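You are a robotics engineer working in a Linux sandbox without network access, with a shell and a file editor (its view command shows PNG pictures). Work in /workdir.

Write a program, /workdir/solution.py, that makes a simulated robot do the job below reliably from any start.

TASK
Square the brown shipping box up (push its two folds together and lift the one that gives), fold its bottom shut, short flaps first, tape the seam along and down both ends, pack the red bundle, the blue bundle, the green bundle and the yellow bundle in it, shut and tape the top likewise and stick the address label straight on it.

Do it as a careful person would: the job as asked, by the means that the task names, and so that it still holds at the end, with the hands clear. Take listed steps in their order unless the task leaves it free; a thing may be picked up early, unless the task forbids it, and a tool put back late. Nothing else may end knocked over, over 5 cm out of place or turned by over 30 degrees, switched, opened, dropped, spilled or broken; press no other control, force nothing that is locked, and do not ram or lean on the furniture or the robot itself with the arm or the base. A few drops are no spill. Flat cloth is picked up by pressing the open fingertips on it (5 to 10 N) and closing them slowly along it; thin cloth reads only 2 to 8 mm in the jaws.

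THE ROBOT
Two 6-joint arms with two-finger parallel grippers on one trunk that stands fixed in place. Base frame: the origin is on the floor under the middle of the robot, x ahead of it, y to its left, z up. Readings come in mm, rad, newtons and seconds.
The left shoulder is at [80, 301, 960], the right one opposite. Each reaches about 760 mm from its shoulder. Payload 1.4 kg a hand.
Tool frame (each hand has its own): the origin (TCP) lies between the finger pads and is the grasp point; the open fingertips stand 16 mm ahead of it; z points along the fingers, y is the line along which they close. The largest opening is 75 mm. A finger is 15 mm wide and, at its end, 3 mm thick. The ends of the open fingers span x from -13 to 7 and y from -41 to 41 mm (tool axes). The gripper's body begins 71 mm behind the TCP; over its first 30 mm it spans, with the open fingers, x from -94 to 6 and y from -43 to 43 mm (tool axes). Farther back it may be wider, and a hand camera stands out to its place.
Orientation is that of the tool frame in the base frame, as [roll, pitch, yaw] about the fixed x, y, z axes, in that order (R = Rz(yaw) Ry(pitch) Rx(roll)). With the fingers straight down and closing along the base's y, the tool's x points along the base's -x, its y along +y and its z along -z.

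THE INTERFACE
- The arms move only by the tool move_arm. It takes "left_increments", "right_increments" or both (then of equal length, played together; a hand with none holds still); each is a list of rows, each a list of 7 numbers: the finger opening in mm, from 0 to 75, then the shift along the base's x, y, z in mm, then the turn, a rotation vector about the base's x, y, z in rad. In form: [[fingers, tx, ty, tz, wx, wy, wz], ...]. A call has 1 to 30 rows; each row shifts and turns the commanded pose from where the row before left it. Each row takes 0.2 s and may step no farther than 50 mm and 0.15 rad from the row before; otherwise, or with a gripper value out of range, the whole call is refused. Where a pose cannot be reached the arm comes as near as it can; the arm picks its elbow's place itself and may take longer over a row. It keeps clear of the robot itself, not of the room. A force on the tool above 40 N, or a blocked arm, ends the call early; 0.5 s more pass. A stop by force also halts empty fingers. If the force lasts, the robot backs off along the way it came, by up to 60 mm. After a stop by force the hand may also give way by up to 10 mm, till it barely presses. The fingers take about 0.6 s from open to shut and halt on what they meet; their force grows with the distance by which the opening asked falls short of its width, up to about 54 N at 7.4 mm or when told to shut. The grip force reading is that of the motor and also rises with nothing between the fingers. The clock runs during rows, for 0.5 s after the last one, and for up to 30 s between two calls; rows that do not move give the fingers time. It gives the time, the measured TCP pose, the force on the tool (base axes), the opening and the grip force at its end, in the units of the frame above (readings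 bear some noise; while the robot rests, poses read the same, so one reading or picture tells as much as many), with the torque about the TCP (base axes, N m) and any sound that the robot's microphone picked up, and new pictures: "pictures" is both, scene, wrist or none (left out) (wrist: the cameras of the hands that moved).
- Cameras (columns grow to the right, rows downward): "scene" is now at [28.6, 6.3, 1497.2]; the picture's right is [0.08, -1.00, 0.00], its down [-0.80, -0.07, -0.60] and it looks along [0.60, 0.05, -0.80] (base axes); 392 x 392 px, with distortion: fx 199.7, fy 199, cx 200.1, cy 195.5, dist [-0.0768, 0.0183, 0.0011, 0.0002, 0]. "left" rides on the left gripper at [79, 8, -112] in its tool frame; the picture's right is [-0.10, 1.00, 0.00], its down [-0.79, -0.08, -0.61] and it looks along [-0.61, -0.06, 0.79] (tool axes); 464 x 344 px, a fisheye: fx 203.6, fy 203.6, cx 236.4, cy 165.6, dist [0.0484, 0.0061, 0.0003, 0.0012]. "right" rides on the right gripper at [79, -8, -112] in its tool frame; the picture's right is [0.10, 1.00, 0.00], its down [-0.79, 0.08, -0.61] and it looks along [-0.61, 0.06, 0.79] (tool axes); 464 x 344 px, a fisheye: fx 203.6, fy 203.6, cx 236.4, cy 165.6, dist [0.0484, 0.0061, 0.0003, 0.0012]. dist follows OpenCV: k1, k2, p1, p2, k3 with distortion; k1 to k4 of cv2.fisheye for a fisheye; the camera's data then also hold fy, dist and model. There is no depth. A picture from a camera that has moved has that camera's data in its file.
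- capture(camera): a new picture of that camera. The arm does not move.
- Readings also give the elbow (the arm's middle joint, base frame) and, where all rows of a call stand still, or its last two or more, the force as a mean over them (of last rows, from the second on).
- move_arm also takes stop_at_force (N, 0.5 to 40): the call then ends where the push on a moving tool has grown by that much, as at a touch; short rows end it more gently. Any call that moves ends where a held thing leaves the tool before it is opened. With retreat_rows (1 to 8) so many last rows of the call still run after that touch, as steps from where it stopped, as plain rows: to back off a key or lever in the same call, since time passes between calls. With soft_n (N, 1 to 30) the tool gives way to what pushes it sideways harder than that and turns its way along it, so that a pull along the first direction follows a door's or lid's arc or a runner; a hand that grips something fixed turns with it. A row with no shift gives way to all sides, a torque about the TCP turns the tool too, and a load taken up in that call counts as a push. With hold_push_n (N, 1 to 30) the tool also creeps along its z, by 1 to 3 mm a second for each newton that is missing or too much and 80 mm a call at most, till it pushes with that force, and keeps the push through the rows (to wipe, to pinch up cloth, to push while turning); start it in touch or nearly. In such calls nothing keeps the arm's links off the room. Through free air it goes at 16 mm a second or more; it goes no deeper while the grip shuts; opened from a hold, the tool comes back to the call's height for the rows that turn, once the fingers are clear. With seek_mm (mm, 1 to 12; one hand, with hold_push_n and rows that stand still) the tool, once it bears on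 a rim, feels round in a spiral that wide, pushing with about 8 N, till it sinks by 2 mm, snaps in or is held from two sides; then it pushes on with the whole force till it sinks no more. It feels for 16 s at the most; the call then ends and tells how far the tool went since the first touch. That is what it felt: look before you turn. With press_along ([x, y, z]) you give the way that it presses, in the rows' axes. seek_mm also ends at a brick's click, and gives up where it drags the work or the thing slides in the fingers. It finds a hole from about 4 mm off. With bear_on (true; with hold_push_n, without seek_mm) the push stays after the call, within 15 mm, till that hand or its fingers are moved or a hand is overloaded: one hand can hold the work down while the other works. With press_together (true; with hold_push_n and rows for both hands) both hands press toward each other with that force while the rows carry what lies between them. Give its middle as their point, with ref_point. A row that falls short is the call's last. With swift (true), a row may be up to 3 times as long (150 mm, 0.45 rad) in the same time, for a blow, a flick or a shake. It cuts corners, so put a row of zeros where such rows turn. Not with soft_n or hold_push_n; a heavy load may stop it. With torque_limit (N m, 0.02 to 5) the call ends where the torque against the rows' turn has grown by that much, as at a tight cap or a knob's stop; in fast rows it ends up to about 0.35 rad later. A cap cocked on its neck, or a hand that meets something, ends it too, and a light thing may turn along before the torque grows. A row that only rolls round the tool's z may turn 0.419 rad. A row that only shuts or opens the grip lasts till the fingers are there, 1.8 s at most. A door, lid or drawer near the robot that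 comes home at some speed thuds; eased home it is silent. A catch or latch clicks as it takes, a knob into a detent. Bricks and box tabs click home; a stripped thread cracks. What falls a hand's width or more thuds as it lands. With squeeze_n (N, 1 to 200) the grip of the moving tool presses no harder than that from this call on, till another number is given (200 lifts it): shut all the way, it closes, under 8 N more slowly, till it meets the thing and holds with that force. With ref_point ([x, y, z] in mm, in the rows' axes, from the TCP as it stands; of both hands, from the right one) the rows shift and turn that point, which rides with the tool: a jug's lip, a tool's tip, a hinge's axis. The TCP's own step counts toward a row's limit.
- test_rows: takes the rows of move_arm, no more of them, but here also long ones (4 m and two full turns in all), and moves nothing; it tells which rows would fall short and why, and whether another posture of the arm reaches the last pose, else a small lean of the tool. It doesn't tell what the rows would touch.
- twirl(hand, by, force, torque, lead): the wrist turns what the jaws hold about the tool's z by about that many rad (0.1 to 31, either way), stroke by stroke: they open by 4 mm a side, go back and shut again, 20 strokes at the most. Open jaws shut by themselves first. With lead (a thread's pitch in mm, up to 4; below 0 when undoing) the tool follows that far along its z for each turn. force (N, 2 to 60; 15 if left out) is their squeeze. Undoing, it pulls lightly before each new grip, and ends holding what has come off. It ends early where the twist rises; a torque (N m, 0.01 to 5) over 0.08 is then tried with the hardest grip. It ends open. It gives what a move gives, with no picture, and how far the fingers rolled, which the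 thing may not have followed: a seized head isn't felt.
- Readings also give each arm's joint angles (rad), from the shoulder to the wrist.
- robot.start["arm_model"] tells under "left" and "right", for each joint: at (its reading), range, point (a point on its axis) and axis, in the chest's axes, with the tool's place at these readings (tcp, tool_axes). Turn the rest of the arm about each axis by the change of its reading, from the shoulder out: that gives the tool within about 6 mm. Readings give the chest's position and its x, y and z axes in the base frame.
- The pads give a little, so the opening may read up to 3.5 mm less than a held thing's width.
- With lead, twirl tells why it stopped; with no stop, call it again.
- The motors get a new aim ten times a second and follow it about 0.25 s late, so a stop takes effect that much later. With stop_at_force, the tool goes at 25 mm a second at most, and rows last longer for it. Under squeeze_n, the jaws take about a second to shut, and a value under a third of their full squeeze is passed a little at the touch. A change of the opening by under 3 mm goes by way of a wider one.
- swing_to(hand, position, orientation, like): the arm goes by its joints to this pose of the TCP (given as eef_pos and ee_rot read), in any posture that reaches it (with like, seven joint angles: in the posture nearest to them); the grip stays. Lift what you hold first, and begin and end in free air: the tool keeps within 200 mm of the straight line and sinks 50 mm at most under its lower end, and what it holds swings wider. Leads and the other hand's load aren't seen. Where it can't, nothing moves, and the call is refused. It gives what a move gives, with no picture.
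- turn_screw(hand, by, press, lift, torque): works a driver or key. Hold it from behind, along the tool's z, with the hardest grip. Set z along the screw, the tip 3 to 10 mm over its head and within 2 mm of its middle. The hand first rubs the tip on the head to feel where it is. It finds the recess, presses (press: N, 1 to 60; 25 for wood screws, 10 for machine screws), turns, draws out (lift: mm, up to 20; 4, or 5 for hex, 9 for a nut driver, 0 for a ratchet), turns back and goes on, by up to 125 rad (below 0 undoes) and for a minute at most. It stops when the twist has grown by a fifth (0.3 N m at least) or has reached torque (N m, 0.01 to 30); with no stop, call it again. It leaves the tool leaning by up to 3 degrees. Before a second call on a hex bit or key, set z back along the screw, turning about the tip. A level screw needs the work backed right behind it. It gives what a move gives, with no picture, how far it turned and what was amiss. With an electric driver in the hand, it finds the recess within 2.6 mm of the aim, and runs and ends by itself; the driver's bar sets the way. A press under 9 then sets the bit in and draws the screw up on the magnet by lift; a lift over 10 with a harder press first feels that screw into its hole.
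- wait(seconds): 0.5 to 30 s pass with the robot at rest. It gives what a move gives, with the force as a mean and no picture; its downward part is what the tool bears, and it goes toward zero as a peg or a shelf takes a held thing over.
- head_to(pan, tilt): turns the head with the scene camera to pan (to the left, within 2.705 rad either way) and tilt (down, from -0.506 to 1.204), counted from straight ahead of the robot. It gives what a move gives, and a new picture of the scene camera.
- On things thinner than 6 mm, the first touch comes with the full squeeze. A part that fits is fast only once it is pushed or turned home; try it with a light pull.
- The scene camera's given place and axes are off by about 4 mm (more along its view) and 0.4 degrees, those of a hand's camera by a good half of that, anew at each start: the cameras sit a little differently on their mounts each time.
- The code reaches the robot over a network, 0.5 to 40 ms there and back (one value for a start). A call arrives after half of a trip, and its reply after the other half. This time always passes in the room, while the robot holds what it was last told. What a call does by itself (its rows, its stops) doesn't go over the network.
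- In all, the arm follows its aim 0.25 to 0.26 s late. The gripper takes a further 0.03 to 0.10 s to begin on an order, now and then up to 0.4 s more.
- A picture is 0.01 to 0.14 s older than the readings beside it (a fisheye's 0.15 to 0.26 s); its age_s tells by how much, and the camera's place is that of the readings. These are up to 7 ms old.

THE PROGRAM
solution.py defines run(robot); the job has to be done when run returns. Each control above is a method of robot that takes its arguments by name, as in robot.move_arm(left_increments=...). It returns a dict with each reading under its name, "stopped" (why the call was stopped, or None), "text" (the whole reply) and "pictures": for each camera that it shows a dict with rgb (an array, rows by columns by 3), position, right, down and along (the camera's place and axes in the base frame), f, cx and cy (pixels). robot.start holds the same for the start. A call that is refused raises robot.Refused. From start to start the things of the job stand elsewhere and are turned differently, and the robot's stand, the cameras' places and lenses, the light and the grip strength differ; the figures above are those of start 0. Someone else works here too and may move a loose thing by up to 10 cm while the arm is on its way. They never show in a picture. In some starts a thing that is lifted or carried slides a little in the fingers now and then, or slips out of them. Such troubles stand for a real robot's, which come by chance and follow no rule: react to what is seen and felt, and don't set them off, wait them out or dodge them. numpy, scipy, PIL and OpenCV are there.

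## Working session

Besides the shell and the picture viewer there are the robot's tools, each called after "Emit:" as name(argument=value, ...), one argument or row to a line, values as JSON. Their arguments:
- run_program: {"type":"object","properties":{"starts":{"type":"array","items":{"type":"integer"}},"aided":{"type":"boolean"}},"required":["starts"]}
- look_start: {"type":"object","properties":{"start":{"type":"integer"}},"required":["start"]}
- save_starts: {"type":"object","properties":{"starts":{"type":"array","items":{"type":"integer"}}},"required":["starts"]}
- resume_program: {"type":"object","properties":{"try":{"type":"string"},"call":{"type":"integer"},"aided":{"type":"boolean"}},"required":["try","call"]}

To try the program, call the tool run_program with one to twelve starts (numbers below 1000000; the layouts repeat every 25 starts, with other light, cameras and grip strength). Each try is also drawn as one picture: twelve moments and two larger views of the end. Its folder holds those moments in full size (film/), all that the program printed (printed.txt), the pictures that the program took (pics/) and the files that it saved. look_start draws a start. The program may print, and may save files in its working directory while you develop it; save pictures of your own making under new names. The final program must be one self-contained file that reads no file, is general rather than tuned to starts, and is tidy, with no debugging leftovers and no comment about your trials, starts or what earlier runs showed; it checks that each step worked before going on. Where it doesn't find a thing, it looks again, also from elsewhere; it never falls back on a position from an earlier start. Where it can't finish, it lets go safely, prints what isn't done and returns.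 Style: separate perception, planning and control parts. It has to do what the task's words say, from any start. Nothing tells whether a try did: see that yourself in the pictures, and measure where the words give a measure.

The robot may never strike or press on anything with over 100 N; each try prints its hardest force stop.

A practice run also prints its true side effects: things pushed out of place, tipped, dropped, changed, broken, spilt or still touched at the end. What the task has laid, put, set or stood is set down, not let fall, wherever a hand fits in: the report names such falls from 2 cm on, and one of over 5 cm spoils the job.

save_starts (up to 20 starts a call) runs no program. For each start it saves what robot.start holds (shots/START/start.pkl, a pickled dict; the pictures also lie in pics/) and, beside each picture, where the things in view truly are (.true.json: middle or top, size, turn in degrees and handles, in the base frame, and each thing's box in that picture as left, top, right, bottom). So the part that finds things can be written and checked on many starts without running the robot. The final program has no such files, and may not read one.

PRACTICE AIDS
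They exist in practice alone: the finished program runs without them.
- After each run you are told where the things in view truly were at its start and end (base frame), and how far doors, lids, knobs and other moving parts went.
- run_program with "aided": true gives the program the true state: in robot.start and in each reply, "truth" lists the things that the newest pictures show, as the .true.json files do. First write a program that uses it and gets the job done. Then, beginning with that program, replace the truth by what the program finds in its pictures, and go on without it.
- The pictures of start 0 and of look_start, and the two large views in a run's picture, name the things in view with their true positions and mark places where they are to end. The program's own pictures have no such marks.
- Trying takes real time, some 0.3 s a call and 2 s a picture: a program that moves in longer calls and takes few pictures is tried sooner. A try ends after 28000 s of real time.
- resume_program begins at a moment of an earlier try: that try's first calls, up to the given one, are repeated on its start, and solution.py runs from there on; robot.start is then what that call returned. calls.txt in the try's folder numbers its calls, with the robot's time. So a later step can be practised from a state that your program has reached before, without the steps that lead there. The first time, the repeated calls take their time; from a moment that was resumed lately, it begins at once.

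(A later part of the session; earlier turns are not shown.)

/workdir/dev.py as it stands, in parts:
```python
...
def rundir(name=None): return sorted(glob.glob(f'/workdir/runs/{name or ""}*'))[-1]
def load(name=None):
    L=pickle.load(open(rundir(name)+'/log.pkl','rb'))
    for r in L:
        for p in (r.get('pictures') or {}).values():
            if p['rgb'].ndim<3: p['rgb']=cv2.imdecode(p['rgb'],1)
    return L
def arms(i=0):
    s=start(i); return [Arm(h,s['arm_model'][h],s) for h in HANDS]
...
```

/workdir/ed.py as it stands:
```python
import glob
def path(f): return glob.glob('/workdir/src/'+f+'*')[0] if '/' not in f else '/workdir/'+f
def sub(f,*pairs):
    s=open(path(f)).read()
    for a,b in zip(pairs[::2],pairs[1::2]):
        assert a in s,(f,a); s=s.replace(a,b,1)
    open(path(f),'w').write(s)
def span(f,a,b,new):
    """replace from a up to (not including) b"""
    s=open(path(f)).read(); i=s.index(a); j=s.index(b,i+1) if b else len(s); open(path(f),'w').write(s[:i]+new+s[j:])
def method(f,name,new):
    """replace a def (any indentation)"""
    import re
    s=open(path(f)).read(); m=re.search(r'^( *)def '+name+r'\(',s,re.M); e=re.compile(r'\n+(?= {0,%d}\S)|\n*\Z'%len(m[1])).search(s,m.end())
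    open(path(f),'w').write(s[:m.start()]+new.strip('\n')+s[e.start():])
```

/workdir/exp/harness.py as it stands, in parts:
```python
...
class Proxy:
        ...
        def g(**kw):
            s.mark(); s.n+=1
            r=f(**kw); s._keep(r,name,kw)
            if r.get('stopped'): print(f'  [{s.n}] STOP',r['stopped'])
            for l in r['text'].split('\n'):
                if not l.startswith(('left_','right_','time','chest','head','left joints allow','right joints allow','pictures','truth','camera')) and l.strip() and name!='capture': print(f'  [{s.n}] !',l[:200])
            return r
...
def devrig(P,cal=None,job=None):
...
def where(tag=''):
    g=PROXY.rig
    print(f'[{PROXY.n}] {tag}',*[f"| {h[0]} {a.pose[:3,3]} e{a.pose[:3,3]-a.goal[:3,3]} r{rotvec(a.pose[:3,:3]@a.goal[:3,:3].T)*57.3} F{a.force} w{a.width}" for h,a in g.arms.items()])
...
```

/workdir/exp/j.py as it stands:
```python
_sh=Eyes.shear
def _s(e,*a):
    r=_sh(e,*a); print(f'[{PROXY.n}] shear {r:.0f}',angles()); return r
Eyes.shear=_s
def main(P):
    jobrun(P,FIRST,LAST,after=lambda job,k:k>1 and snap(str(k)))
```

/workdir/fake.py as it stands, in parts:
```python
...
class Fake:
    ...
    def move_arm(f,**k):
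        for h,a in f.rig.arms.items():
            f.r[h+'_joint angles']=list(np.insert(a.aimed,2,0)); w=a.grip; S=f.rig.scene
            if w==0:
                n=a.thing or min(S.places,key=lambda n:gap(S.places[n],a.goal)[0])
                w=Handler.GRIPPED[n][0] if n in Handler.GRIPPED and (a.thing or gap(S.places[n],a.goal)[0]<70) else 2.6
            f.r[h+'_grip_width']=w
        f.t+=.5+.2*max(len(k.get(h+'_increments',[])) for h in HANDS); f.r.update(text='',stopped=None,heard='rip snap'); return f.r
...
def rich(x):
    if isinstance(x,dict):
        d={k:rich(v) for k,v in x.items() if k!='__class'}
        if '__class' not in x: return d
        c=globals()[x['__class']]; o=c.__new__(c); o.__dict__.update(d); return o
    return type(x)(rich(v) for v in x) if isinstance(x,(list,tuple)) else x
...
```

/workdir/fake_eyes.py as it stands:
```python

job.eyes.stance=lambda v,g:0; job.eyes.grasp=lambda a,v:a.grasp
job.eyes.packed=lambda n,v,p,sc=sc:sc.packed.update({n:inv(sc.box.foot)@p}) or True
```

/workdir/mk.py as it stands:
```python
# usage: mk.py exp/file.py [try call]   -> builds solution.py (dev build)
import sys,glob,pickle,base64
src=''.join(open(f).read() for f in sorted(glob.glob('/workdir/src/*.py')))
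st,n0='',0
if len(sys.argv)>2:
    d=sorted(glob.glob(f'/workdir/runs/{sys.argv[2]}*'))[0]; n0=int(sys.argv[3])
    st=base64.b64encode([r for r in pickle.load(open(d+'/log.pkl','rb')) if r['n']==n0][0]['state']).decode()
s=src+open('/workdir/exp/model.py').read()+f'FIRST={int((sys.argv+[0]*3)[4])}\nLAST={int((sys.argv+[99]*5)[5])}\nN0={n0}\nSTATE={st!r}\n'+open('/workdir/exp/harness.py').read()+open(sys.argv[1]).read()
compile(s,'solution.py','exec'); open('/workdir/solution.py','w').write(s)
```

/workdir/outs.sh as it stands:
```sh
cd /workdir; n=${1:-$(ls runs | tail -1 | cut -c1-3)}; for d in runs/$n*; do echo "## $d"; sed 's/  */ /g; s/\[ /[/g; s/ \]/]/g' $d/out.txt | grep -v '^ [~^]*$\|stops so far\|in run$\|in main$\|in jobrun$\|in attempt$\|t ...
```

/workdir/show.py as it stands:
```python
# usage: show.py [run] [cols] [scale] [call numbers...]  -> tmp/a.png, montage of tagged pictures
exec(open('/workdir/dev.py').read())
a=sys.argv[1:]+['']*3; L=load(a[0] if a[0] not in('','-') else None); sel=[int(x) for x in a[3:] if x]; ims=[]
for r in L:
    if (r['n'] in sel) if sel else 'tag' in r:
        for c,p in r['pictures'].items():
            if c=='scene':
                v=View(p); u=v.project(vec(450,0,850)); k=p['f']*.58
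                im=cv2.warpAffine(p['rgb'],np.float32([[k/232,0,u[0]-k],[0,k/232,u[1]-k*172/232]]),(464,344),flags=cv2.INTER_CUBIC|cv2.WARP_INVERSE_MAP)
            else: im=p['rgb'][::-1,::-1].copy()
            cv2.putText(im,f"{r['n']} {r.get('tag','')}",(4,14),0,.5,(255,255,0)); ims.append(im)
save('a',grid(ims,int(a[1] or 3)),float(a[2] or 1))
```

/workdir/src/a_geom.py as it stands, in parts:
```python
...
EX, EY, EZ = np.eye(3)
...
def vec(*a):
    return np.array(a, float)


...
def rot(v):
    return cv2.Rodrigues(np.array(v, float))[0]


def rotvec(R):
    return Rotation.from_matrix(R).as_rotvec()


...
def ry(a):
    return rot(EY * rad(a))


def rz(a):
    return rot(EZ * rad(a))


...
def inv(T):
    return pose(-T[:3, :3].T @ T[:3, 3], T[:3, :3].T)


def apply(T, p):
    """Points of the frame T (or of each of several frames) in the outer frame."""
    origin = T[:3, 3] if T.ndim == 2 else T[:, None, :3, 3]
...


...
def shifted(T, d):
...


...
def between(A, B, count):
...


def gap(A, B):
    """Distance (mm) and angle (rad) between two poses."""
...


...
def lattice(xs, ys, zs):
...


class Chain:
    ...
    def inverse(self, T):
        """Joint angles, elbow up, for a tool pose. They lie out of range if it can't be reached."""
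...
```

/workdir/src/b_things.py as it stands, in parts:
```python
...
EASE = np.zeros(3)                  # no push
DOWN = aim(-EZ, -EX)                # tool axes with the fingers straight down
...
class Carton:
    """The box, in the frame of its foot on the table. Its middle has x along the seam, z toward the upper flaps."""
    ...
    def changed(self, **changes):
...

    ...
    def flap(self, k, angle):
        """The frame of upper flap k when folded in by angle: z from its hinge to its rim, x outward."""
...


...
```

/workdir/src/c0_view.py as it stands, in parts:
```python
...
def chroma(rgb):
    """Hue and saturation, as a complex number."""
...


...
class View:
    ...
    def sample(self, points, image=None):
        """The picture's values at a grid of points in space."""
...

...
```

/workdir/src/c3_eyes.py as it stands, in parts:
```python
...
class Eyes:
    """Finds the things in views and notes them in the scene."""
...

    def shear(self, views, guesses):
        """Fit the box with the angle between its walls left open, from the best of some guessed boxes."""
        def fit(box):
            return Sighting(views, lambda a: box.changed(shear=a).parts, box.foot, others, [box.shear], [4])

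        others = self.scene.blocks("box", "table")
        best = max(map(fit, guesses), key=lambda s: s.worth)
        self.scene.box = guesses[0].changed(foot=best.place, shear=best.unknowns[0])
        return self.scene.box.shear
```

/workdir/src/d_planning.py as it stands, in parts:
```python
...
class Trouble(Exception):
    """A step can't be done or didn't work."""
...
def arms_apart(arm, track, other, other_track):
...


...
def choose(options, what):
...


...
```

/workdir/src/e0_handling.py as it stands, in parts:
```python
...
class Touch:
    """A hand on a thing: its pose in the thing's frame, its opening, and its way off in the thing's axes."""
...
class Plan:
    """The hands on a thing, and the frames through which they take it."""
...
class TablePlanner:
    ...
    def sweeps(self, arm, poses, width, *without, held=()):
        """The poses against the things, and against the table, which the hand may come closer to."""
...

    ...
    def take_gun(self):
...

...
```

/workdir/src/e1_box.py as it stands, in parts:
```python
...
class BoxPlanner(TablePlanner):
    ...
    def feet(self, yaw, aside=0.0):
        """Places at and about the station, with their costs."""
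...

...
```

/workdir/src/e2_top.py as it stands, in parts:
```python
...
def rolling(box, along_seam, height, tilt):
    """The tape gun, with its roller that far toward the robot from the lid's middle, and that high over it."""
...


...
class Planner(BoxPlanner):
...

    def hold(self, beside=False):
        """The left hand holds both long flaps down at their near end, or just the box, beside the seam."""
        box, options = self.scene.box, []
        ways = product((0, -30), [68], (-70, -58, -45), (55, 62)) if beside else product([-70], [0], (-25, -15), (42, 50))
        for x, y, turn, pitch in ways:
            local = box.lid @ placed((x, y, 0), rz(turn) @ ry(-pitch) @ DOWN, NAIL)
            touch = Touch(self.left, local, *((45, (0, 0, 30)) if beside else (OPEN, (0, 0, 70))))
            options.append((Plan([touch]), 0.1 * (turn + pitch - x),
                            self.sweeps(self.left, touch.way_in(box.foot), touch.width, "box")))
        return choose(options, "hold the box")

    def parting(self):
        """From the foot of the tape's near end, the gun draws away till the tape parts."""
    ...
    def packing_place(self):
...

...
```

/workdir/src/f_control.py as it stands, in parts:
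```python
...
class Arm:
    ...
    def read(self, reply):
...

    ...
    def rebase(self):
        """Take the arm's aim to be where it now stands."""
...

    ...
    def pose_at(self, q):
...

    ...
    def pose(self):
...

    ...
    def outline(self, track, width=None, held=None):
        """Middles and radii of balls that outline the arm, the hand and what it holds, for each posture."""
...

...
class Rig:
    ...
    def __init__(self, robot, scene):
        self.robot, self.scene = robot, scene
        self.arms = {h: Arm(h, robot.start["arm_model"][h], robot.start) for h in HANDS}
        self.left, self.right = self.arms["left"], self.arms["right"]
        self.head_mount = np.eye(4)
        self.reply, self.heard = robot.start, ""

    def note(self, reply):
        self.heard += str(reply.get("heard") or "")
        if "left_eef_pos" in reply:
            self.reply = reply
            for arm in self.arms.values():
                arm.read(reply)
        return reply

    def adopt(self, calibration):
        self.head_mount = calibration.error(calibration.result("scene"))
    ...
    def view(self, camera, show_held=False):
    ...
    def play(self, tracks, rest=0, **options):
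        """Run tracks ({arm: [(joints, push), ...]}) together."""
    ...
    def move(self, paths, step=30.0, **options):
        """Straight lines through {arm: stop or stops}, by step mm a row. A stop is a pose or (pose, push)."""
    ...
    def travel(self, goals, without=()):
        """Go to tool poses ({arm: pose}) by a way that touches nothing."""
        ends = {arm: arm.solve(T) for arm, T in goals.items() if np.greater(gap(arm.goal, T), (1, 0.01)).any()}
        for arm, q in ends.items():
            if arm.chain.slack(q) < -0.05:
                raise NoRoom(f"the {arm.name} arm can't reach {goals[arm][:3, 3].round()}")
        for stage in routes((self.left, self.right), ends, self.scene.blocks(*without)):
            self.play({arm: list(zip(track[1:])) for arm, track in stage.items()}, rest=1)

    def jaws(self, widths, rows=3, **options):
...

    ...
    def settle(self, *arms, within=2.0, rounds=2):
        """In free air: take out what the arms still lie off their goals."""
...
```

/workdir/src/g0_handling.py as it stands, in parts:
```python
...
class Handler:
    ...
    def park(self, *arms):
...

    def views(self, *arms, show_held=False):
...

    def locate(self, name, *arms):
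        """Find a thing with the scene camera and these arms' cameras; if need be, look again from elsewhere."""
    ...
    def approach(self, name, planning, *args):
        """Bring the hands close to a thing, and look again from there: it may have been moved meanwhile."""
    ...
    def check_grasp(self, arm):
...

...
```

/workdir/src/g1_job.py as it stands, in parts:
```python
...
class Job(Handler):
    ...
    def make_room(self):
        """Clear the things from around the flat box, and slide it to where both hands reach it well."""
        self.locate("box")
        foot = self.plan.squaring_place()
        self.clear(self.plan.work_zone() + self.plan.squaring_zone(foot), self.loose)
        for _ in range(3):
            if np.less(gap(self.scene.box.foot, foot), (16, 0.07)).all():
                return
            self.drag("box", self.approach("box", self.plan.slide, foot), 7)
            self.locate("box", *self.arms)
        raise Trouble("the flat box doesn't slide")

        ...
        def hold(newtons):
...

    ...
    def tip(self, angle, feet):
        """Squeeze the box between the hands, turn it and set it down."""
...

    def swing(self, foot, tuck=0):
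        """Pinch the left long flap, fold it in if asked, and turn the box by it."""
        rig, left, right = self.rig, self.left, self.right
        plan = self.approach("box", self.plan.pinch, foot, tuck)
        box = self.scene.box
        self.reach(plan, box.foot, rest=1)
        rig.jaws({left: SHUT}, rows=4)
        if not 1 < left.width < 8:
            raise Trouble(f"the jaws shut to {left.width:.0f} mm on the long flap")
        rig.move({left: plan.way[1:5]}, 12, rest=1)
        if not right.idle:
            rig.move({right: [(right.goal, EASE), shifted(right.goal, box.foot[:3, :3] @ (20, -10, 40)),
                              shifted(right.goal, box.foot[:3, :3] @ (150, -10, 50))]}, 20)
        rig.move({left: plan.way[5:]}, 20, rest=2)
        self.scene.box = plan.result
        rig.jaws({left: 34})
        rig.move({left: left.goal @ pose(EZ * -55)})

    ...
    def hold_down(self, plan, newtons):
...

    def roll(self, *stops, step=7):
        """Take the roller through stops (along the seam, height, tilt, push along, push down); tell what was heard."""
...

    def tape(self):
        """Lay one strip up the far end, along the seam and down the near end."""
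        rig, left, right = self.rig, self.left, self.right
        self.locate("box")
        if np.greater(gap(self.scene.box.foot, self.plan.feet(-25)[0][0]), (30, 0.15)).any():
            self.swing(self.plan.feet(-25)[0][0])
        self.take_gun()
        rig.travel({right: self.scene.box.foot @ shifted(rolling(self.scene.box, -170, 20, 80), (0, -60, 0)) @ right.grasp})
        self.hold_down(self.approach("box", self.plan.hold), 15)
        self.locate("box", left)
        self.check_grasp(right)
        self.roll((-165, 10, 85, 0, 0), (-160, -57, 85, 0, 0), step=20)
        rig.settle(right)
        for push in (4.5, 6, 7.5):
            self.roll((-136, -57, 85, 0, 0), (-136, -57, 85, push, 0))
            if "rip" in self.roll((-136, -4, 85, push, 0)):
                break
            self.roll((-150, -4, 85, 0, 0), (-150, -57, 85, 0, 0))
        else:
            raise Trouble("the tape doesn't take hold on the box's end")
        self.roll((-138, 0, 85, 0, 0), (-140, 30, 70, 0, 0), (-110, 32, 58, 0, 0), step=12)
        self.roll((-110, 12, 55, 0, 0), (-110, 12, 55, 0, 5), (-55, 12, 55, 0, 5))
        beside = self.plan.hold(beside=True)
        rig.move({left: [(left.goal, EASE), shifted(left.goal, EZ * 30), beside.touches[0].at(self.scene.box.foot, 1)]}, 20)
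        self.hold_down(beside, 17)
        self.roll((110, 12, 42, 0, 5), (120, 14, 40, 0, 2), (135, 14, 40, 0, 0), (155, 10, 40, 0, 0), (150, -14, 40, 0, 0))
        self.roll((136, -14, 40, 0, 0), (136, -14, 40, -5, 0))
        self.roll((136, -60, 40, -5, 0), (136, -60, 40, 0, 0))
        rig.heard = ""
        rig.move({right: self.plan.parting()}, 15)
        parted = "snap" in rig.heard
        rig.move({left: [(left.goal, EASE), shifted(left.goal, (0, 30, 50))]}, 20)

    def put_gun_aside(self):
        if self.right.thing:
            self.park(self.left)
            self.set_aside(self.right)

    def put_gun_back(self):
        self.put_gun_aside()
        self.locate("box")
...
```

View /workdir/tmp/a.png

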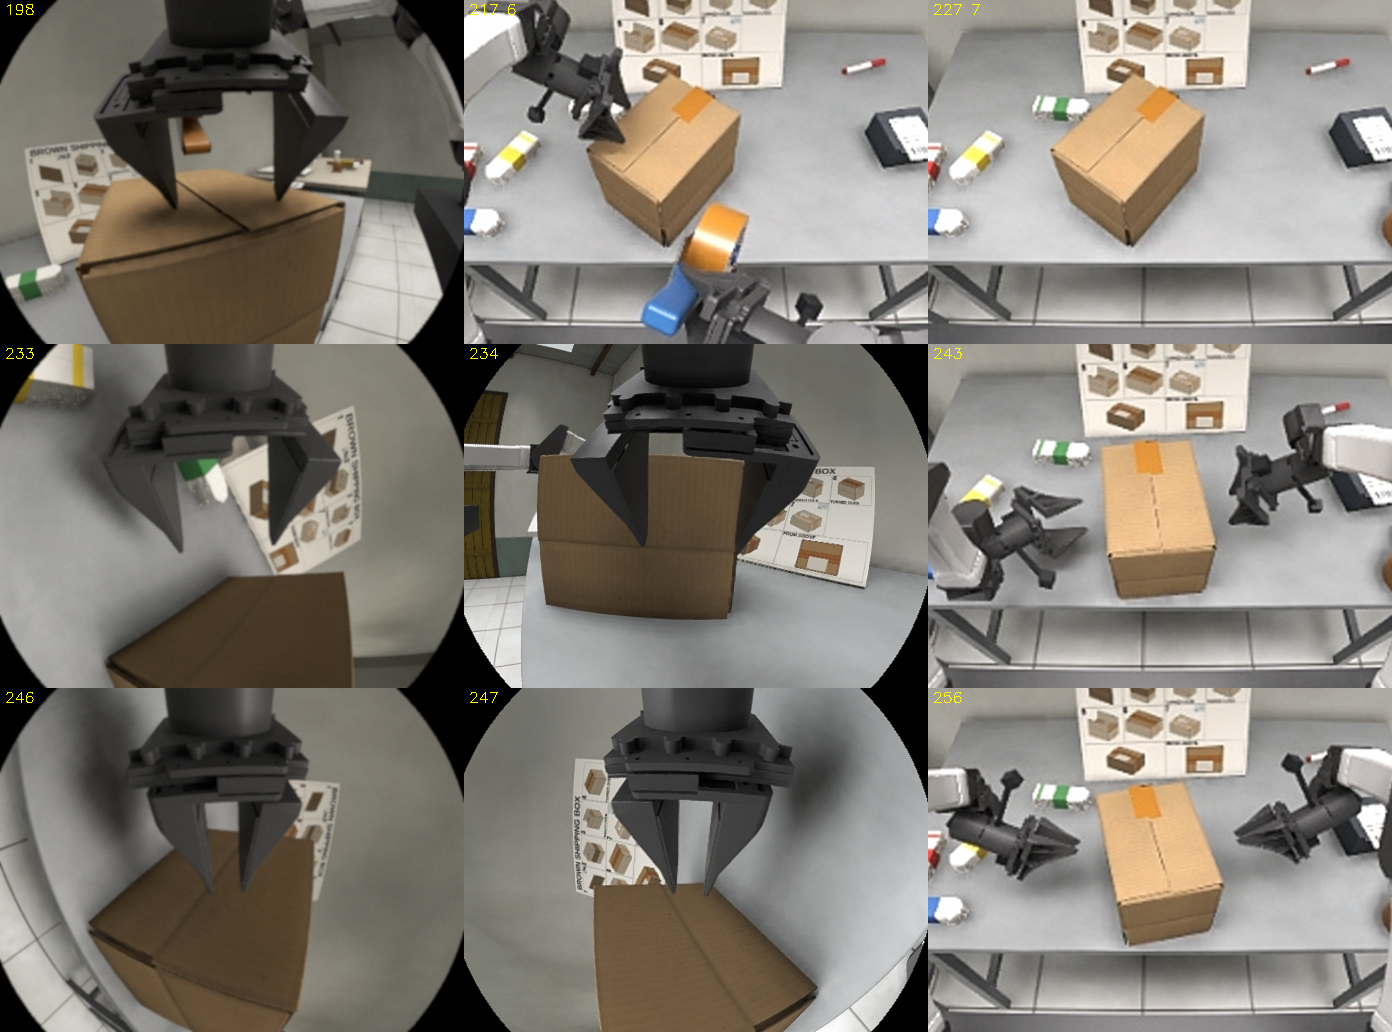

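```bash
cd /workdir && cat > tmp/p.py <<'EOF'
exec(open('/workdir/dev.py').read())
from fake import rich
L={r['n']:r for r in pickle.load(open(rundir('043')+'/log.pkl','rb'))}
A=arms()
def at(n):
    st=rich(pickle.loads(L[n]['state']))
    for a in A: a.__dict__.update(st[a.name])
def adv(T,rows):
    for r in rows: T=pose(T[:3,3]+r[1:4],rot(r[4:])@T[:3,:3])
    return T
l,r=A
at(230); T0=r.told; TL=l.told; rows=L[231]['kw']['right_increments']; print(len(rows),L[231]['time']-L[228]['time'] if 'time' in L[228] else '')
for k in range(12,len(rows)+1): print(k,np.degrees(l.chain.inverse(adv(TL,L[231]['kw']['left_increments'][:k]))).round())
print(np.degrees(l.chain.lo).round(),np.degrees(l.chain.hi).round())
at(231); print('left now',np.degrees(l.q).round())
H={'meas':r.reported,**{k:adv(T0,rows[:k]) for k in(15,16,17,len(rows))}}
for n in(236,237,241,242,244,248):
    rr=sum([L[m]['kw'].get('right_increments',[]) for m in range(232,n+1)],[]); at(n)
    print(n,*[f'{k}:{np.abs(r.chain.inverse(adv(T,rr))-r.q).mean()*1000:.0f}' for k,T in H.items()])
at(207)
for nm,ql,qr in(('meas',l.q,r.q),('told',l.q,r.chain.inverse(r.told))):
    (a,ra),(b,rb)=l.outline(ql),r.outline(qr,held=()); d=cdist(a,b)-ra[:,None]-rb; i,j=np.unravel_index(d.argmin(),d.shape); print(nm,d.min(),apply(inv(l.pose_at(ql)),a[i]),apply(inv(r.pose_at(qr)),b[j]))
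print(L[208]['text'][:400])
EOF
python3 tmp/p.py
```

```text
18 4.600000000000023
12 [-20.  59.  50.  66.  39.  20.]
13 [-17.  63.  47.  65.  35.  22.]
14 [-13.  66.  45.  63.  31.  24.]
15 [-10.  70.  42.  62.  26.  26.]
16 [-6. 73. 40. 61. 22. 28.]
17 [-3. 77. 37. 60. 18. 30.]
18 [-3. 77. 37. 60. 18. 30.]
[-148.  -88.   19.  -88.    2. -118.] [173. 118. 175.  88. 178. 118.]
left now [-10.  83.  20.  80.  26.  18.]
236 meas:6 15:37 16:19 17:55 18:55
237 meas:11 15:42 16:14 17:54 18:54
241 meas:26 15:55 16:14 17:34 18:34
242 meas:21 15:52 16:21 17:36 18:36
244 meas:79 15:248 16:29 17:251 18:251
248 meas:59 15:224 16:32 17:240 18:240
meas 5.87100007090465 [ -88.56    5.78 -166.25] [-57.    29.43 -24.57]
told 1.562630213515348 [ -88.56    5.78 -166.25] [-57.    29.43 -24.57]
time: 301.9
left_eef_pos: [371.9, 49.4, 949.5]
left_ee_rot: [-3.056, 0.745, 2.475]
left_ft_force: [-2.8, 1.8, 8.0]
left_wrist_torque: [0.11, -0.03, -0.01]
left_grip_width: 74.8
left_finger_force: 0.1
left_joint angles: [0.634, 0.028, 0.0, 2.058, 0.314, 1.463, -0.024]
left_elbow: [82.1, 285.0, 1225.3]
left hand out of reach, approached as far as the arm can: row 5 (row 5: the arm would meet the oth
```

```bash
cd /workdir && cat > exp/k2.py <<'EOF'
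import re
def main(P):
    job=Job(P); g=devrig(P,job=job); L,R=job.arms; raw=P._r
    foot=job.scene.box.foot[:3,:3]
    g.move({L:[(shifted(L.goal,foot@vec(-15,0,0)),-EZ*4),(shifted(L.goal,foot@vec(-60,20,0)),EASE),shifted(L.goal,foot@vec(-70,120,30))]},20)
    T0=L.told; Rr=np.random.default_rng(1)
    for k in range(14):
        end=pose(R.pose[:3,3]+Rr.normal(size=3)*(40,20,50)-(0,30,90*(k%2)),rot(Rr.normal(size=3)*.25)@T0[:3,:3]); way=between(T0,end,31)
        rows=[[75.,*map(float,b[:3,3]-a[:3,3]),*map(float,rotvec(b[:3,:3]@a[:3,:3].T))] for a,b in zip(way,way[1:])]
        t=raw.test_rows(left_increments=rows)['text']; m=re.search(r'row (\d+): the arm would meet the other',t)
        if k==0: print(t[:500])
        if m:
            o=[]
            for i in(int(m[1])-1,int(m[1])):
                q=L.chain.inverse(way[i]); (a,ra),(b,rb)=L.outline(q),R.outline(R.q,held=()); d=cdist(a,b)-ra[:,None]-rb; u,v=np.unravel_index(d.argmin(),d.shape)
                o.append(f'{d.min():.0f}')
            print(m[1],o,u if u<15 else apply(inv(L.pose_at(q)),a[u]),v if v<15 else apply(inv(R.pose),b[v]))
        else: print('none',t[:90],arms_apart(L,L.chain.inverse(np.array(way)),R,R.q[None]).min())
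    def offset(tag):
        e=[]; q=L.aimed.copy()
        for s in(1,-1):
            g.play({L:[(q+s*.03,),(q+s*.06,),(q+s*.06,),(q+s*.03,),(q,),(q,)]}); e.append(L.q-q)
        print(tag,np.array(e).mean(0)*1000)
    g.move({L:shifted(L.goal,(0,80,40))}); offset('plain')
    T=shifted(L.told,(0,10,10)); t=g.reply['time']
    g.note(P.swing_to(hand='left',position=list(T[:3,3]),orientation=list(Rotation.from_matrix(T[:3,:3]).as_euler('xyz')))); print('swing',g.reply['time']-t,(L.q-L.chain.inverse(T))*1000)
    L.rebase(); L.told=T; offset('swing=given')
    where()
    r=g.note(P.move_arm(left_increments=[[75,0,0,8,0,0,0]]*4,stop_at_force=0.5)); L.rebase(); offset('stop=meas'); where()
EOF
python3 mk.py exp/k2.py 043_start0 207
```

```text
(no output)
```

Emit:
resume_program(
  try="043_start0",
  call=207,
  aided=true,
)

```text
start 0: the program ran to its end; ended at 317 s after 24 calls; force stops 0; side effects: ct gun is still touched; picture: runs/044_start0/film.png
truly, at the start (base frame, mm): red bundle middle [516.0, 282.0, 757.0], turned -23.0 degrees; brown shipping box inside top [465.0, 60.0, 828.0], turned -90.0 degrees; blue bundle middle [388.0, 471.0, 757.0], turned 88.0 degrees; green bundle middle [700.0, 239.0, 757.0], turned 84.0 degrees; yellow bundle middle [550.0, 419.0, 757.0], turned -30.0 degrees; address label middle [569.0, -488.0, 815.0], turned -80.0 degrees; brown shipping box back bottom flap middle [416.0, -110.0, 752.0], turned to 0.0 degrees (shut 90.0, open 0.0); brown shipping box front bottom flap middle [416.0, 60.0, 742.0], turned to 0.0 degrees (shut 90.0, open 0.0); brown shipping box left bottom flap middle [420.0, 95.0, 749.0], turned to 0.0 degrees (shut 90.0, open 0.0); brown shipping box back wall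 middle [510.0, -110.0, 752.0], turned to 178.0 degrees (shut 90.0, open 0.0); brown shipping box left wall middle [510.0, 95.0, 749.0], turned to 2.0 degrees (shut 90.0, open 0.0); brown shipping box left top flap middle [600.0, 95.0, 749.0], turned to 0.0 degrees (shut 90.0, open 0.0); brown shipping box back top flap middle [604.0, -110.0, 752.0], turned to 0.0 degrees (shut 90.0, open 0.0); blue tape gun middle [536.0, -290.0, 769.0], turned -5.0 degrees
truly, at the end (base frame, mm): brown shipping box middle [407.0, -45.0, 876.0], turned -25.0 degrees; red bundle middle [517.0, 531.0, 757.0], turned -2.0 degrees; brown shipping box inside top [444.0, 33.0, 921.0], turned -25.0 degrees; blue bundle middle [388.0, 471.0, 757.0], turned 88.0 degrees; green bundle middle [700.0, 239.0, 757.0], turned 84.0 degrees; yellow bundle middle [550.0, 419.0, 757.0], turned -30.0 degrees; address label middle [569.0, -488.0, 815.0], turned -80.0 degrees; blue tape gun middle [467.0, 20.0, 1085.0], turned -28.0 degrees; brown shipping box back bottom flap middle [469.0, 70.0, 927.0], turned to 90.3 degrees (shut 90.0, open 0.0); brown shipping box front bottom flap middle [426.0, -6.0, 927.0], turned to 89.9 degrees (shut 90.0, open 0.0); brown shipping box left bottom flap middle [375.0, 64.0, 921.0], turned to 93.1 degrees (shut 90.0, open 0.0); brown shipping box left wall middle [337.0, 84.0, 876.0], turned to 87.7 degrees (shut 90.0, open 0.0); brown shipping box back wall middle [487.0, 109.0, 876.0], turned to 92.3 degrees (shut 90.0, open 0.0); brown shipping box left top flap middle [337.0, 84.0, 787.0], turned to 0.0 degrees (shut 90.0, open 0.0); brown shipping box back top flap middle [486.0, 108.0, 783.0], turned to 1.8 degrees (shut 90.0, open 0.0); brown shipping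 box front top flap middle [407.0, -45.0, 783.0], turned to 0.2 degrees (shut 90.0, open 0.0)
truly, parts that move: brown shipping box back bottom flap turns from 90 (shut) to 0 (open) degrees: 0 at the start, 0 to 90.3 on the way, 90.3 at the end; brown shipping box front bottom flap turns from 90 (shut) to 0 (open) degrees: 0 at the start, 0 to 90 on the way, 89.9 at the end; brown shipping box left bottom flap turns from 90 (shut) to 0 (open) degrees: 0 at the start, 0 to 93.2 on the way, 93.1 at the end; brown shipping box back wall turns from 90 (shut) to 0 (open) degrees: 178 at the start, 92.3 to 178 on the way, 92.3 at the end; brown shipping box left wall turns from 90 (shut) to 0 (open) degrees: 2 at the start, 2 to 87.7 on the way, 87.7 at the end; brown shipping box left top flap turns from 90 (shut) to 0 (open) degrees: 0 at the start, 0 to 0 on the way, 0 at the end; brown shipping box back top flap turns from 90 (shut) to 0 (open) degrees: 0 at the start, 0 to 3.1 on the way, 1.8 at the end; brown shipping box right bottom flap turns from 90 (shut) to 0 (open) degrees: 90.5 at the start, 90.5 to 90.5 on the way, 90.5 at the end
```

```bash
cd /workdir && sh outs.sh
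```

```text
## runs/044_start0
every row is in reach
none every row is in reach -9.08946506212589
28 ['-1', '-6'] 14 [-90. -11. -55.]
none every row is in reach -12.910341936286478
29 ['-7', '-13'] 14 [-68. -33.3 -34.7]
28 ['-9', '-13'] [-79. -63.6 -44.9] 13
19 ['-11', '-20'] 13 [-46. -11. -14.4]
26 ['-5', '-11'] [-90. -67.5 -55.] 13
27 ['-9', '-14'] 13 [-57. 29.4 -24.6]
none every row is in reach -9.439528971228729
28 ['-5', '-11'] 13 [-79. 11. -44.9]
none every row is in reach -9.148795227357708
27 ['-5', '-8'] 13 [-13. 14. 16.]
none every row is in reach -9.118758994755321
30 ['-2', '-7'] 13 [-90. 41. -55.]
plain [6.1 3.3 -14. 8.4 10. 3.3]
swing 0.8000000000000114 [11.6 -12.2 22.6 -22.3 17.1 19.9]
swing=given [0.5 -4. -2. 3. 2.5 -0.5]
[214] | l [354.1 281.8 1014.4] e[-1.6 0.7 0.4] r[-0. -0.1 0.] F[-0.1 1.2 1.2] w75.0 | r [429.3 44.9 1103.5] e[0.8 -3.6 -9.] r[-0.8 1.7 -0.9] F[1.2 0.3 1.4] w21.7
 [215] STOP stopped in row 2 (left hand): the force on the tool changed by as much as was asked; the commanded pose now lies on the row's line, as far along as the tool got
 [215] ! stopped in row 2 (left hand): the force on the tool changed by as much as was asked; the commanded pose now lies on the row's line, as far along as the tool got
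stop=meas [-5.5 -2. -0.5 -12.5 -3. -9.]
[217] | l [352.4 284.4 1012.9] e[2.2 2.4 -0.5] r[-0. -0.9 -0.2] F[0. 2.1 1.7] w75.0 | r [429.7 44.5 1103.5] e[1.2 -4. -8.9] r[-0.9 1.6 -1.] F[0.2 0.1 -0.1] w21.7
END call 217 real 26 cpu 1
```

```bash
cd /workdir
cat > tmp/e.py <<'EOF'
exec(open('ed.py').read())
sub('f_','''        for arm in self.arms.values():
            if reply["stopped"] or arm.name + " hand out of reach" in reply["text"]:
                arm.rebase()
        return reply["stopped"], aims
''','''        stopped = reply["stopped"] or ("out of reach" if "hand out of reach" in reply["text"] else None)
        if stopped:
            self.adrift = set(self.arms.values())
            for arm in self.adrift:
                arm.rebase()
        return stopped, aims

    def anchor(self):
        """Rows count from the robot's commanded pose, which a stop leaves uncertain: set it outright."""
        for arm in sorted(self.adrift, key=lambda a: a.side):
            with suppress(self.robot.Refused):
                turn = Rotation.from_matrix(arm.told[:3, :3]).as_euler("xyz")
                reply = self.robot.swing_to(hand=arm.name, position=arm.told[:3, 3].tolist(), orientation=turn.tolist(),
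                                            like=list(self.reply[arm.name + "_joint angles"]))
                if not self.note(reply)["stopped"]:
                    self.adrift.remove(arm)
''','''        self.reply, self.heard = robot.start, ""
''','''        self.reply, self.heard, self.adrift = robot.start, "", set()
''','''by a way that touches nothing."""
''','''by a way that touches nothing."""
        self.anchor()
''')
sub('c3','''    def shear(self''','''    def tape(self, view):
        """Where tape shows over the seam: at points from the lid's far end to some way down the near wall."""
        box = self.scene.box
        seam = np.vstack([lattice(np.arange(110, -111, -10), [0], [0]), lattice([-box.LENGTH / 2], [0], (-14, -24, -34))])
        points = apply(box.foot @ box.lid, seam[:, None] + np.outer((-6, 6, -65, -50, 50, 65), EY))
        strength = np.abs(chroma(view.sample(points, view.balanced)))
        return strength[:, :2].min(1) > 1.25 * np.median(strength[:, 2:], axis=1)

    def shear(self''')
sub('e2','product([-70], [0]','product([-78], [0]')
span('g1','    def tape(self):','    def put_gun_aside','''    def tape(self):
        """Lay one strip up the far end, along the seam and down the near end."""
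        self.seam()
        self.bring_box(self.plan.feet(-25))
        self.take_gun()
        self.start_strip()
        self.finish_strip()
        if self.seam().mean() < 0.95:
            raise Trouble("the tape doesn't cover the whole seam")

    def seam(self):
        """Look where the seam is taped. A bit of tape at its far end keeps the flaps shut."""
        self.scene.box = self.scene.box.changed(upper=Carton.AJAR)
        self.park(*self.arms)
        self.scene.box = self.scene.box.changed(upper=Carton.SHUT)
        self.locate("box")
        taped = self.eyes.tape(self.views()[0])
        if not taped[1:4].all():
            self.scene.box = self.scene.box.changed(upper=Carton.AJAR)
        return taped

    def start_strip(self):
        """While the left hand holds the flaps down, roll up the far end and a short way along the seam."""
        rig, right = self.rig, self.right
        rig.travel({right: self.scene.box.foot @ shifted(rolling(self.scene.box, -170, 20, 80), (0, -60, 0)) @ right.grasp})
        self.hold_down(self.approach("box", self.plan.hold), 15)
        self.locate("box", self.left)
        self.check_grasp(right)
        self.roll((-165, 10, 85, 0, 0), (-160, -57, 85, 0, 0), step=20)
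        rig.settle(right)
        for push in (4.5, 6, 7.5):
            self.roll((-136, -57, 85, 0, 0), (-136, -57, 85, push, 0))
            if "rip" in self.roll((-136, -8, 85, push, 0)):
                break
            self.roll((-150, -8, 85, 0, 0), (-150, -57, 85, 0, 0))
        else:
            raise Trouble("the tape doesn't take hold on the box's end")
        self.roll((-138, -4, 85, 0, 0), (-140, 30, 70, 0, 0), (-110, 32, 58, 0, 0), step=12)
        self.roll((-110, 12, 55, 0, 0), (-110, 12, 55, 0, 5), (-60, 12, 55, 0, 5))

    def finish_strip(self):
        """The left hand makes way and holds the box beside the seam; roll on, down the near end, and part the tape."""
        rig, left, foot = self.rig, self.left, self.scene.box.foot
        beside = self.plan.hold(beside=True)
        rig.move({left: [(shifted(left.goal, foot[:3, :3] @ way), -EZ * push)
                         for way, push in (((-8, 0, 0), 3), ((-45, 15, 8), 0), ((-55, 120, 35), 0))]}, 20)
        left.grip = beside.touches[0].width
        rig.travel({left: beside.touches[0].at(foot, 1)})
        self.hold_down(beside, 17)
        self.roll((110, 12, 42, 0, 5), (120, 14, 40, 0, 2), (135, 14, 40, 0, 0), (155, 10, 40, 0, 0), (150, -14, 40, 0, 0))
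        self.roll((136, -14, 40, 0, 0), (136, -14, 40, -5, 0))
        self.roll((136, -60, 40, -5, 0), (136, -60, 40, 0, 0))
        rig.move({self.right: self.plan.parting()}, 15)
        rig.move({left: [(left.goal, EASE), shifted(left.goal, (0, 40, 60))]}, 20)

''')
sub('g1','''        self.locate("box")
        across = self.plan.feet(-80)[0][0]
        if np.greater(gap(self.scene.box.foot, across), (40, 0.2)).any():
            self.swing(across)
''','''        self.bring_box(self.plan.feet(-80), (40, 0.2))
''','''        self.locate("box")
        place = self.plan.packing_place()
        if np.greater(gap(self.scene.box.foot, place), (35, 0.2)).any():
            self.swing(place)
''','''        self.bring_box([(self.plan.packing_place(), 0)])
''','''    def swing(self''','''    def bring_box(self, feet, leeway=(32, 0.15)):
        """See to it that the upright box stands near the first of the feet, or at least on one of them."""
        self.locate("box")
        if np.greater(gap(self.scene.box.foot, feet[0][0]), leeway).any():
            if self.scene.box.upper == Carton.SHUT:
                self.tip(0, feet)
            else:
                self.swing(feet[0][0])

    def swing(self''')
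EOF
python3 tmp/e.py; cat >> fake_eyes.py <<'EOF'
job.views=lambda *a,**k:[None]
job.eyes.tape=lambda v,job=job:np.full(26,bool(job.right.thing))
EOF
cat >> exp/j.py <<'EOF'
_tp=Eyes.tape
def _t(e,*a):
    r=_tp(e,*a); print(f'[{PROXY.n}] tape',''.join('.#'[int(x)] for x in r)); return r
Eyes.tape=_t
EOF
WHY=2 FROM=6 TO=8 python3 fake.py 0 5 10 3; python3 mk.py exp/j.py 042_start0 149 6
```

```text
5/0 ok p:gun  t=324 cpu=16
0/0 ok p:gun  t=307 cpu=17
3/0 ok p:gun {'finish_strip273.finish_strip:lslack': -1} t=291 cpu=12
10/0 ok p:gun  t=309 cpu=15
```

Emit:
resume_program(
  try="042_start0",
  call=149,
  aided=true,
)

```text
start 0: the program ran to its end; ended at 427 s after 130 calls; force stops 0; side effects: none; picture: runs/045_start0/film.png
truly, at the start (base frame, mm): red bundle middle [516.0, 282.0, 757.0], turned -23.0 degrees; brown shipping box inside top [465.0, 60.0, 828.0], turned -90.0 degrees; blue bundle middle [388.0, 471.0, 757.0], turned 88.0 degrees; green bundle middle [700.0, 239.0, 757.0], turned 84.0 degrees; yellow bundle middle [550.0, 419.0, 757.0], turned -30.0 degrees; address label middle [569.0, -488.0, 815.0], turned -80.0 degrees; brown shipping box back bottom flap middle [416.0, -110.0, 752.0], turned to 0.0 degrees (shut 90.0, open 0.0); brown shipping box front bottom flap middle [416.0, 60.0, 742.0], turned to 0.0 degrees (shut 90.0, open 0.0); brown shipping box left bottom flap middle [420.0, 95.0, 749.0], turned to 0.0 degrees (shut 90.0, open 0.0); brown shipping box back wall middle [510.0, -110.0, 752.0], turned to 178.0 degrees (shut 90.0, open 0.0); brown shipping box left wall middle [510.0, 95.0, 749.0], turned to 2.0 degrees (shut 90.0, open 0.0); brown shipping box left top flap middle [600.0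, 95.0, 749.0], turned to 0.0 degrees (shut 90.0, open 0.0); brown shipping box back top flap middle [604.0, -110.0, 752.0], turned to 0.0 degrees (shut 90.0, open 0.0); blue tape gun middle [536.0, -290.0, 769.0], turned -5.0 degrees
truly, at the end (base frame, mm): brown shipping box middle [471.0, -71.0, 793.0], turned 174.0 degrees; red bundle middle [517.0, 531.0, 757.0], turned -2.0 degrees; brown shipping box inside top [480.0, 16.0, 748.0], turned 174.0 degrees; blue bundle middle [388.0, 471.0, 757.0], turned 88.0 degrees; green bundle middle [700.0, 239.0, 757.0], turned 84.0 degrees; yellow bundle middle [550.0, 419.0, 757.0], turned -30.0 degrees; address label middle [569.0, -488.0, 815.0], turned -80.0 degrees; brown shipping box right top flap middle [357.0, 30.0, 883.0], turned to 1.5 degrees (shut 90.0, open 0.0); brown shipping box right wall middle [356.0, 30.0, 793.0], turned to 87.7 degrees (shut 90.0, open 0.0); brown shipping box back top flap middle [484.0, 102.0, 886.0], turned to 0.8 degrees (shut 90.0, open 0.0); brown shipping box back wall middle [484.0, 103.0, 792.0], turned to 92.3 degrees (shut 90.0, open 0.0); brown shipping box back bottom flap middle [479.0, 60.0, 742.0], turned to 90.1 degrees (shut 90.0, open 0.0); brown shipping box front top flap middle [471.0, -70.0, 887.0], turned to -0.1 degrees (shut 90.0, open 0.0); brown shipping box front bottom flap middle [476.0, -28.0, 742.0], turned to 89.8 degrees (shut 90.0, open 0.0); brown shipping box left top flap middle [598.0, 3.0, 883.0], turned to 0.0 degrees (shut 90.0, open 0.0); brown shipping box left bottom flap middle [555.0, 6.0, 746.0], turned to 89.8 degrees (shut 90.0, open 0.0)
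truly, parts that move: brown shipping box back bottom flap turns from 90 (shut) to 0 (open) degrees: 0 at the start, 0 to 90.3 on the way, 90.1 at the end; brown shipping box front bottom flap turns from 90 (shut) to 0 (open) degrees: 0 at the start, 0 to 89.9 on the way, 89.8 at the end; brown shipping box left bottom flap turns from 90 (shut) to 0 (open) degrees: 0 at the start, 0 to 93.2 on the way, 89.8 at the end; brown shipping box back wall turns from 90 (shut) to 0 (open) degrees: 178 at the start, 92.3 to 178 on the way, 92.3 at the end; brown shipping box left wall turns from 90 (shut) to 0 (open) degrees: 2 at the start, 2 to 87.7 on the way, 87.7 at the end; brown shipping box left top flap turns from 90 (shut) to 0 (open) degrees: 0 at the start, 0 to 0 on the way, 0 at the end; brown shipping box back top flap turns from 90 (shut) to 0 (open) degrees: 0 at the start, 0 to 3.7 on the way, 0.8 at the end; brown shipping box right bottom flap turns from 90 (shut) to 0 (open) degrees: 90.5 at the start, 90.4 to 90.5 on the way, 90.4 at the end
```

```bash
cd /workdir && sh outs.sh
```

```text
## runs/045_start0
== 6 taping the bottom [149] t=212
[151] see1 box [451 24] -22 moved15 tilt90
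[152] tape ..........................
[153] see1 box [451 24] -22 moved0 tilt90
[159] see2 gun [441 -297] -7 moved5 err[-7 4 -2] 
[172] see1 gun [443 -321] -112 moved4 err[-2 3 2] 
[175] see2 gun [440 -322] -113 moved3 err[-5 2 1] 
[183] see1 box [451 25] -22 moved1 err[-2 -1 1] kb52 fb52 lb93 lw88 rb90 tilt90
[186] see2 box [451 26] -22 moved1 err[-2 0 1] kb52 fb52 lb93 lw88 rb90 tilt90
[192] see2 box [449 29] -23 moved4 err[-4 2 0] kb90 kt3 fb88 lb93 lw88 tilt90
 [198] ! heard: rip
 [199] ! heard: rip
 [201] ! heard: rip, rip
 [205] ! heard: rip, rip, rip, rip
 [206] ! heard: rip
 [207] ! heard: rip
 [208] ! heard: rip
 [209] ! heard: snap
[212] see1 box [449 24] -22 moved6 tilt90
[213] tape ##########################
[214] t=331.7 6: box[415.0, -52.0, 876.0] yaw-23.0 tilt90
== 7 putting the tape gun aside [214] t=332
[222] t=352.8 7: box[415.0, -52.0, 876.0] yaw-23.0 tilt90
== 8 turning the box over [222] t=353
[224] see1 gun [247 -644] 10 moved12 err[-11 0 0] 
[225] see1 box [450 26] -22 moved2 tilt90
[229] see3 box [445 30] -23 moved6 err[-7 3 0] kb90 fb90 lb93 lw88 tilt90
[238] see1 box [442 22] -0 moved5 err[-3 -1 0] kb90 fb90 lb93 lw88 tilt90
[242] see3 box [442 22] 0 moved1 err[-3 -1 0] kb90 fb90 lb93 lw88 tilt90
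[254] see1 box [429 20] -2 moved3 err[-9 -6 -1] kb90 fb90 lb91 lw88 tilt88
[258] see3 box [429 21] -2 moved1 err[-9 -5 -1] lw88 tilt88
[270] t=414.5 8: kbf=90 ktf=1 kw=92 box[442.0, -63.0, 793.0] yaw178.0 tilt90 fbf=90 ftf=-0 lbf=90 ltf=0 lw=88 rtf=0 rw=88
== 9 packing the red bundle [270] t=414
[272] see1 box [436 23] -2 moved1 tilt90
[273] see1 box [436 23] -2 moved1 tilt90
[276] see2 box [442 23] -4 moved5 err[0 -1 -2] kb90 fb90 tilt90
Traceback (most recent call last):
 File "solution.py", line 2062, in pack
 self.bring_box([(self.plan.packing_place(), 0)])
 File "solution.py", line 1931, in bring_box
 self.swing(feet[0][0])
 File "solution.py", line 1941, in swing
 raise Trouble(f"the jaws shut to {left.width:.0f} mm on the long flap")
<run_path>.Trouble: the jaws shut to 0 mm on the long flap
END call 279 real 227 cpu 25
```

```bash
cd /workdir && python3 trace.py 045 198 210;  python3 trace.py 045 274 279 q; python3 show.py 045 3 .8 213 254 273 275 276
```

```text
198 t283 r(587 -20 1065) e(-3 -0 -1) r(0 1 0) P(-4 2 0) F(5 -1 -5) w22 rip
199 t286 r(586 -17 1118) e(-4 3 3) r(0 1 -0) P(-4 2 0) F(2 -2 -4) w22 rip
200 t289 r(484 24 1137) e(-0 -1 -3) r(-0 1 -0) P(0 0 0) F(1 0 -4) w22 
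201 t294 r(432 44 1106) e(2 -4 -11) r(-1 2 -1) P(0 0 -5) F(2 0 -0) w22 rip, rip
202 t297 l(375 193 984) e(4 1 3) r(0 -1 1) P(0 0 0) F(-3 0 -2) w75 
203 t299 l(479 103 972) e(2 2 -2) r(1 -0 1) P(0 0 0) F(-5 0 -1) w45 
204 t302 l(475 103 937) e(-2 2 -7) r(1 1 -0) P(0 0 -17) F(-1 0 15) w45 
205 t309 r(253 120 1086) e(1 -4 -8) r(-1 1 -1) P(0 0 -5) F(1 -1 -1) w22 rip, rip, rip, rip
206 t313 r(196 147 1063) e(-2 -0 1) r(1 0 -0) P(0 0 0) F(-0 -1 -5) w22 rip
207 t315 r(212 140 1059) e(2 -2 -3) r(-0 0 -1) P(5 -2 0) F(-4 2 -4) w22 rip
208 t318 r(210 141 1016) e(-1 -1 -0) r(1 0 -0) P(0 0 0) F(-0 -1 -5) w22 rip
209 t322 r(162 15 1066) e(1 -1 2) r(1 0 -1) P(0 0 0) F(1 1 -6) w22 snap
210 t325 l(478 140 1007) e(2 -1 3) r(0 -1 -0) P(0 0 0) F(-5 -1 -2) w45 
274 t422 l(294 119 930) e(-2 3 -2) r(0 1 0) P(0 0 0) F(-2 -0 1) w34 q(56 -21 145 13 133 44) 
277 t424 l(302 120 932) e(-1 -0 -0) r(0 0 1) P(0 0 0) F(0 -3 0) w34 q(54 -21 145 10 131 40) 
278 t425 l(341 120 900) e(-3 3 -4) r(1 1 -0) P(0 0 0) F(-2 1 1) w34 q(46 -10 147 -5 125 33) 
279 t427 l(343 118 902) e(-1 1 -2) r(0 1 -0) P(0 0 0) F(-1 -0 1) w0 q(46 -10 147 -6 124 33) 
```

View /workdir/tmp/a.png

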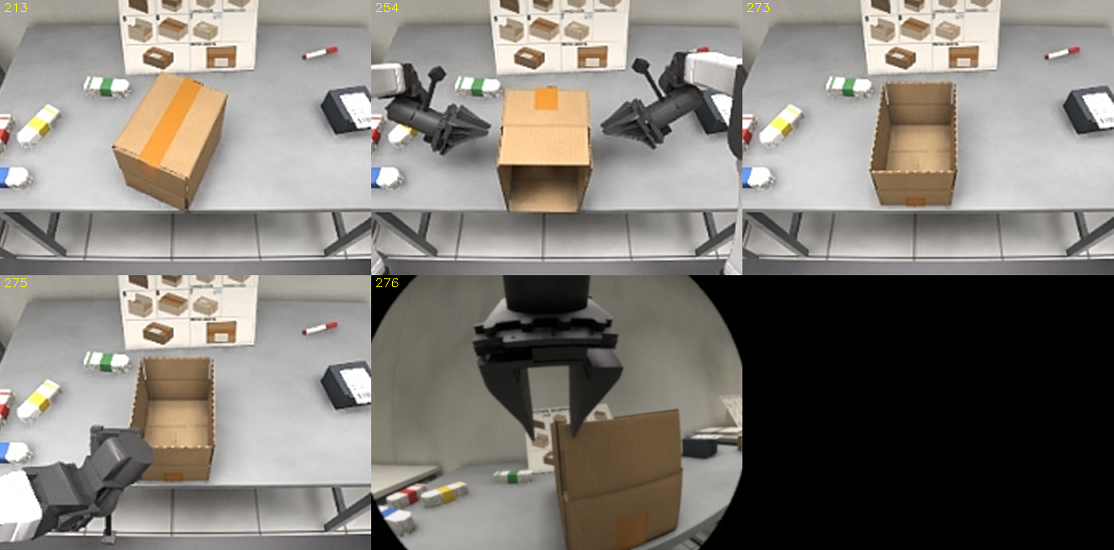

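```bash
cd /workdir && cp -r src bak/src_045
cat > tmp/e.py <<'EOF'
exec(open('ed.py').read())
sub('e2','''    def hold(self''','''    def tow(self, foot):
        """While the short flaps stand, the left hand pinches the near one from above, and swings the box by that."""
        box, options = self.scene.box, []
        for turn, pitch in product((90, -90), (0, 15, 30)):
            touch = Touch(self.left, box.flap(1, 0) @ pose(EZ * 64, rz(turn) @ ry(-pitch) @ DOWN), 46, (0, 0, 60))
            way = [touch.at(frame) for frame in [box.foot] * 5 + between(box.foot, foot, 6)]
            options.append((Plan([touch], way, box.changed(foot=foot)), 0.2 * pitch,
                            self.sweeps(self.left, [touch.at(box.foot, 1), *way, touch.at(foot, 1)], 46, "box")))
        return choose(options, "turn the box by a flap")

    def hold(self''')
sub('g1','''"""Pinch the left long flap, fold it in if asked, and turn the box by it."""
        rig, left, right = self.rig, self.left, self.right
        plan = self.approach("box", self.plan.pinch, foot, tuck)
''','''"""Pinch a flap, fold it in if asked, and turn the box by it."""
        rig, left, right = self.rig, self.left, self.right
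        planning = (self.plan.tow, foot) if self.scene.box.upper == Carton.OPEN else (self.plan.pinch, foot, tuck)
        plan = self.approach("box", *planning)
''','on the long flap")','on the flap")','''        rig.jaws({left: 34})
''','''        rig.jaws({left: plan.touches[0].width})
''')
EOF
python3 tmp/e.py; WHY=2 FROM=8 TO=14 python3 fake.py 0 5 10 3; python3 mk.py exp/j.py 045_start0 270 9
```

```text
5/0 ok p:red p:blu p:gre p:yel  t=515 cpu=12
0/0 ok p:red p:blu d:gre d:gre p:gre p:yel  t=526 cpu=13
10/0 ok p:red p:blu p:gre p:yel  t=501 cpu=10
3/0 ok p:red p:blu p:gre p:gre d:yel p:yel  t=510 cpu=13
```

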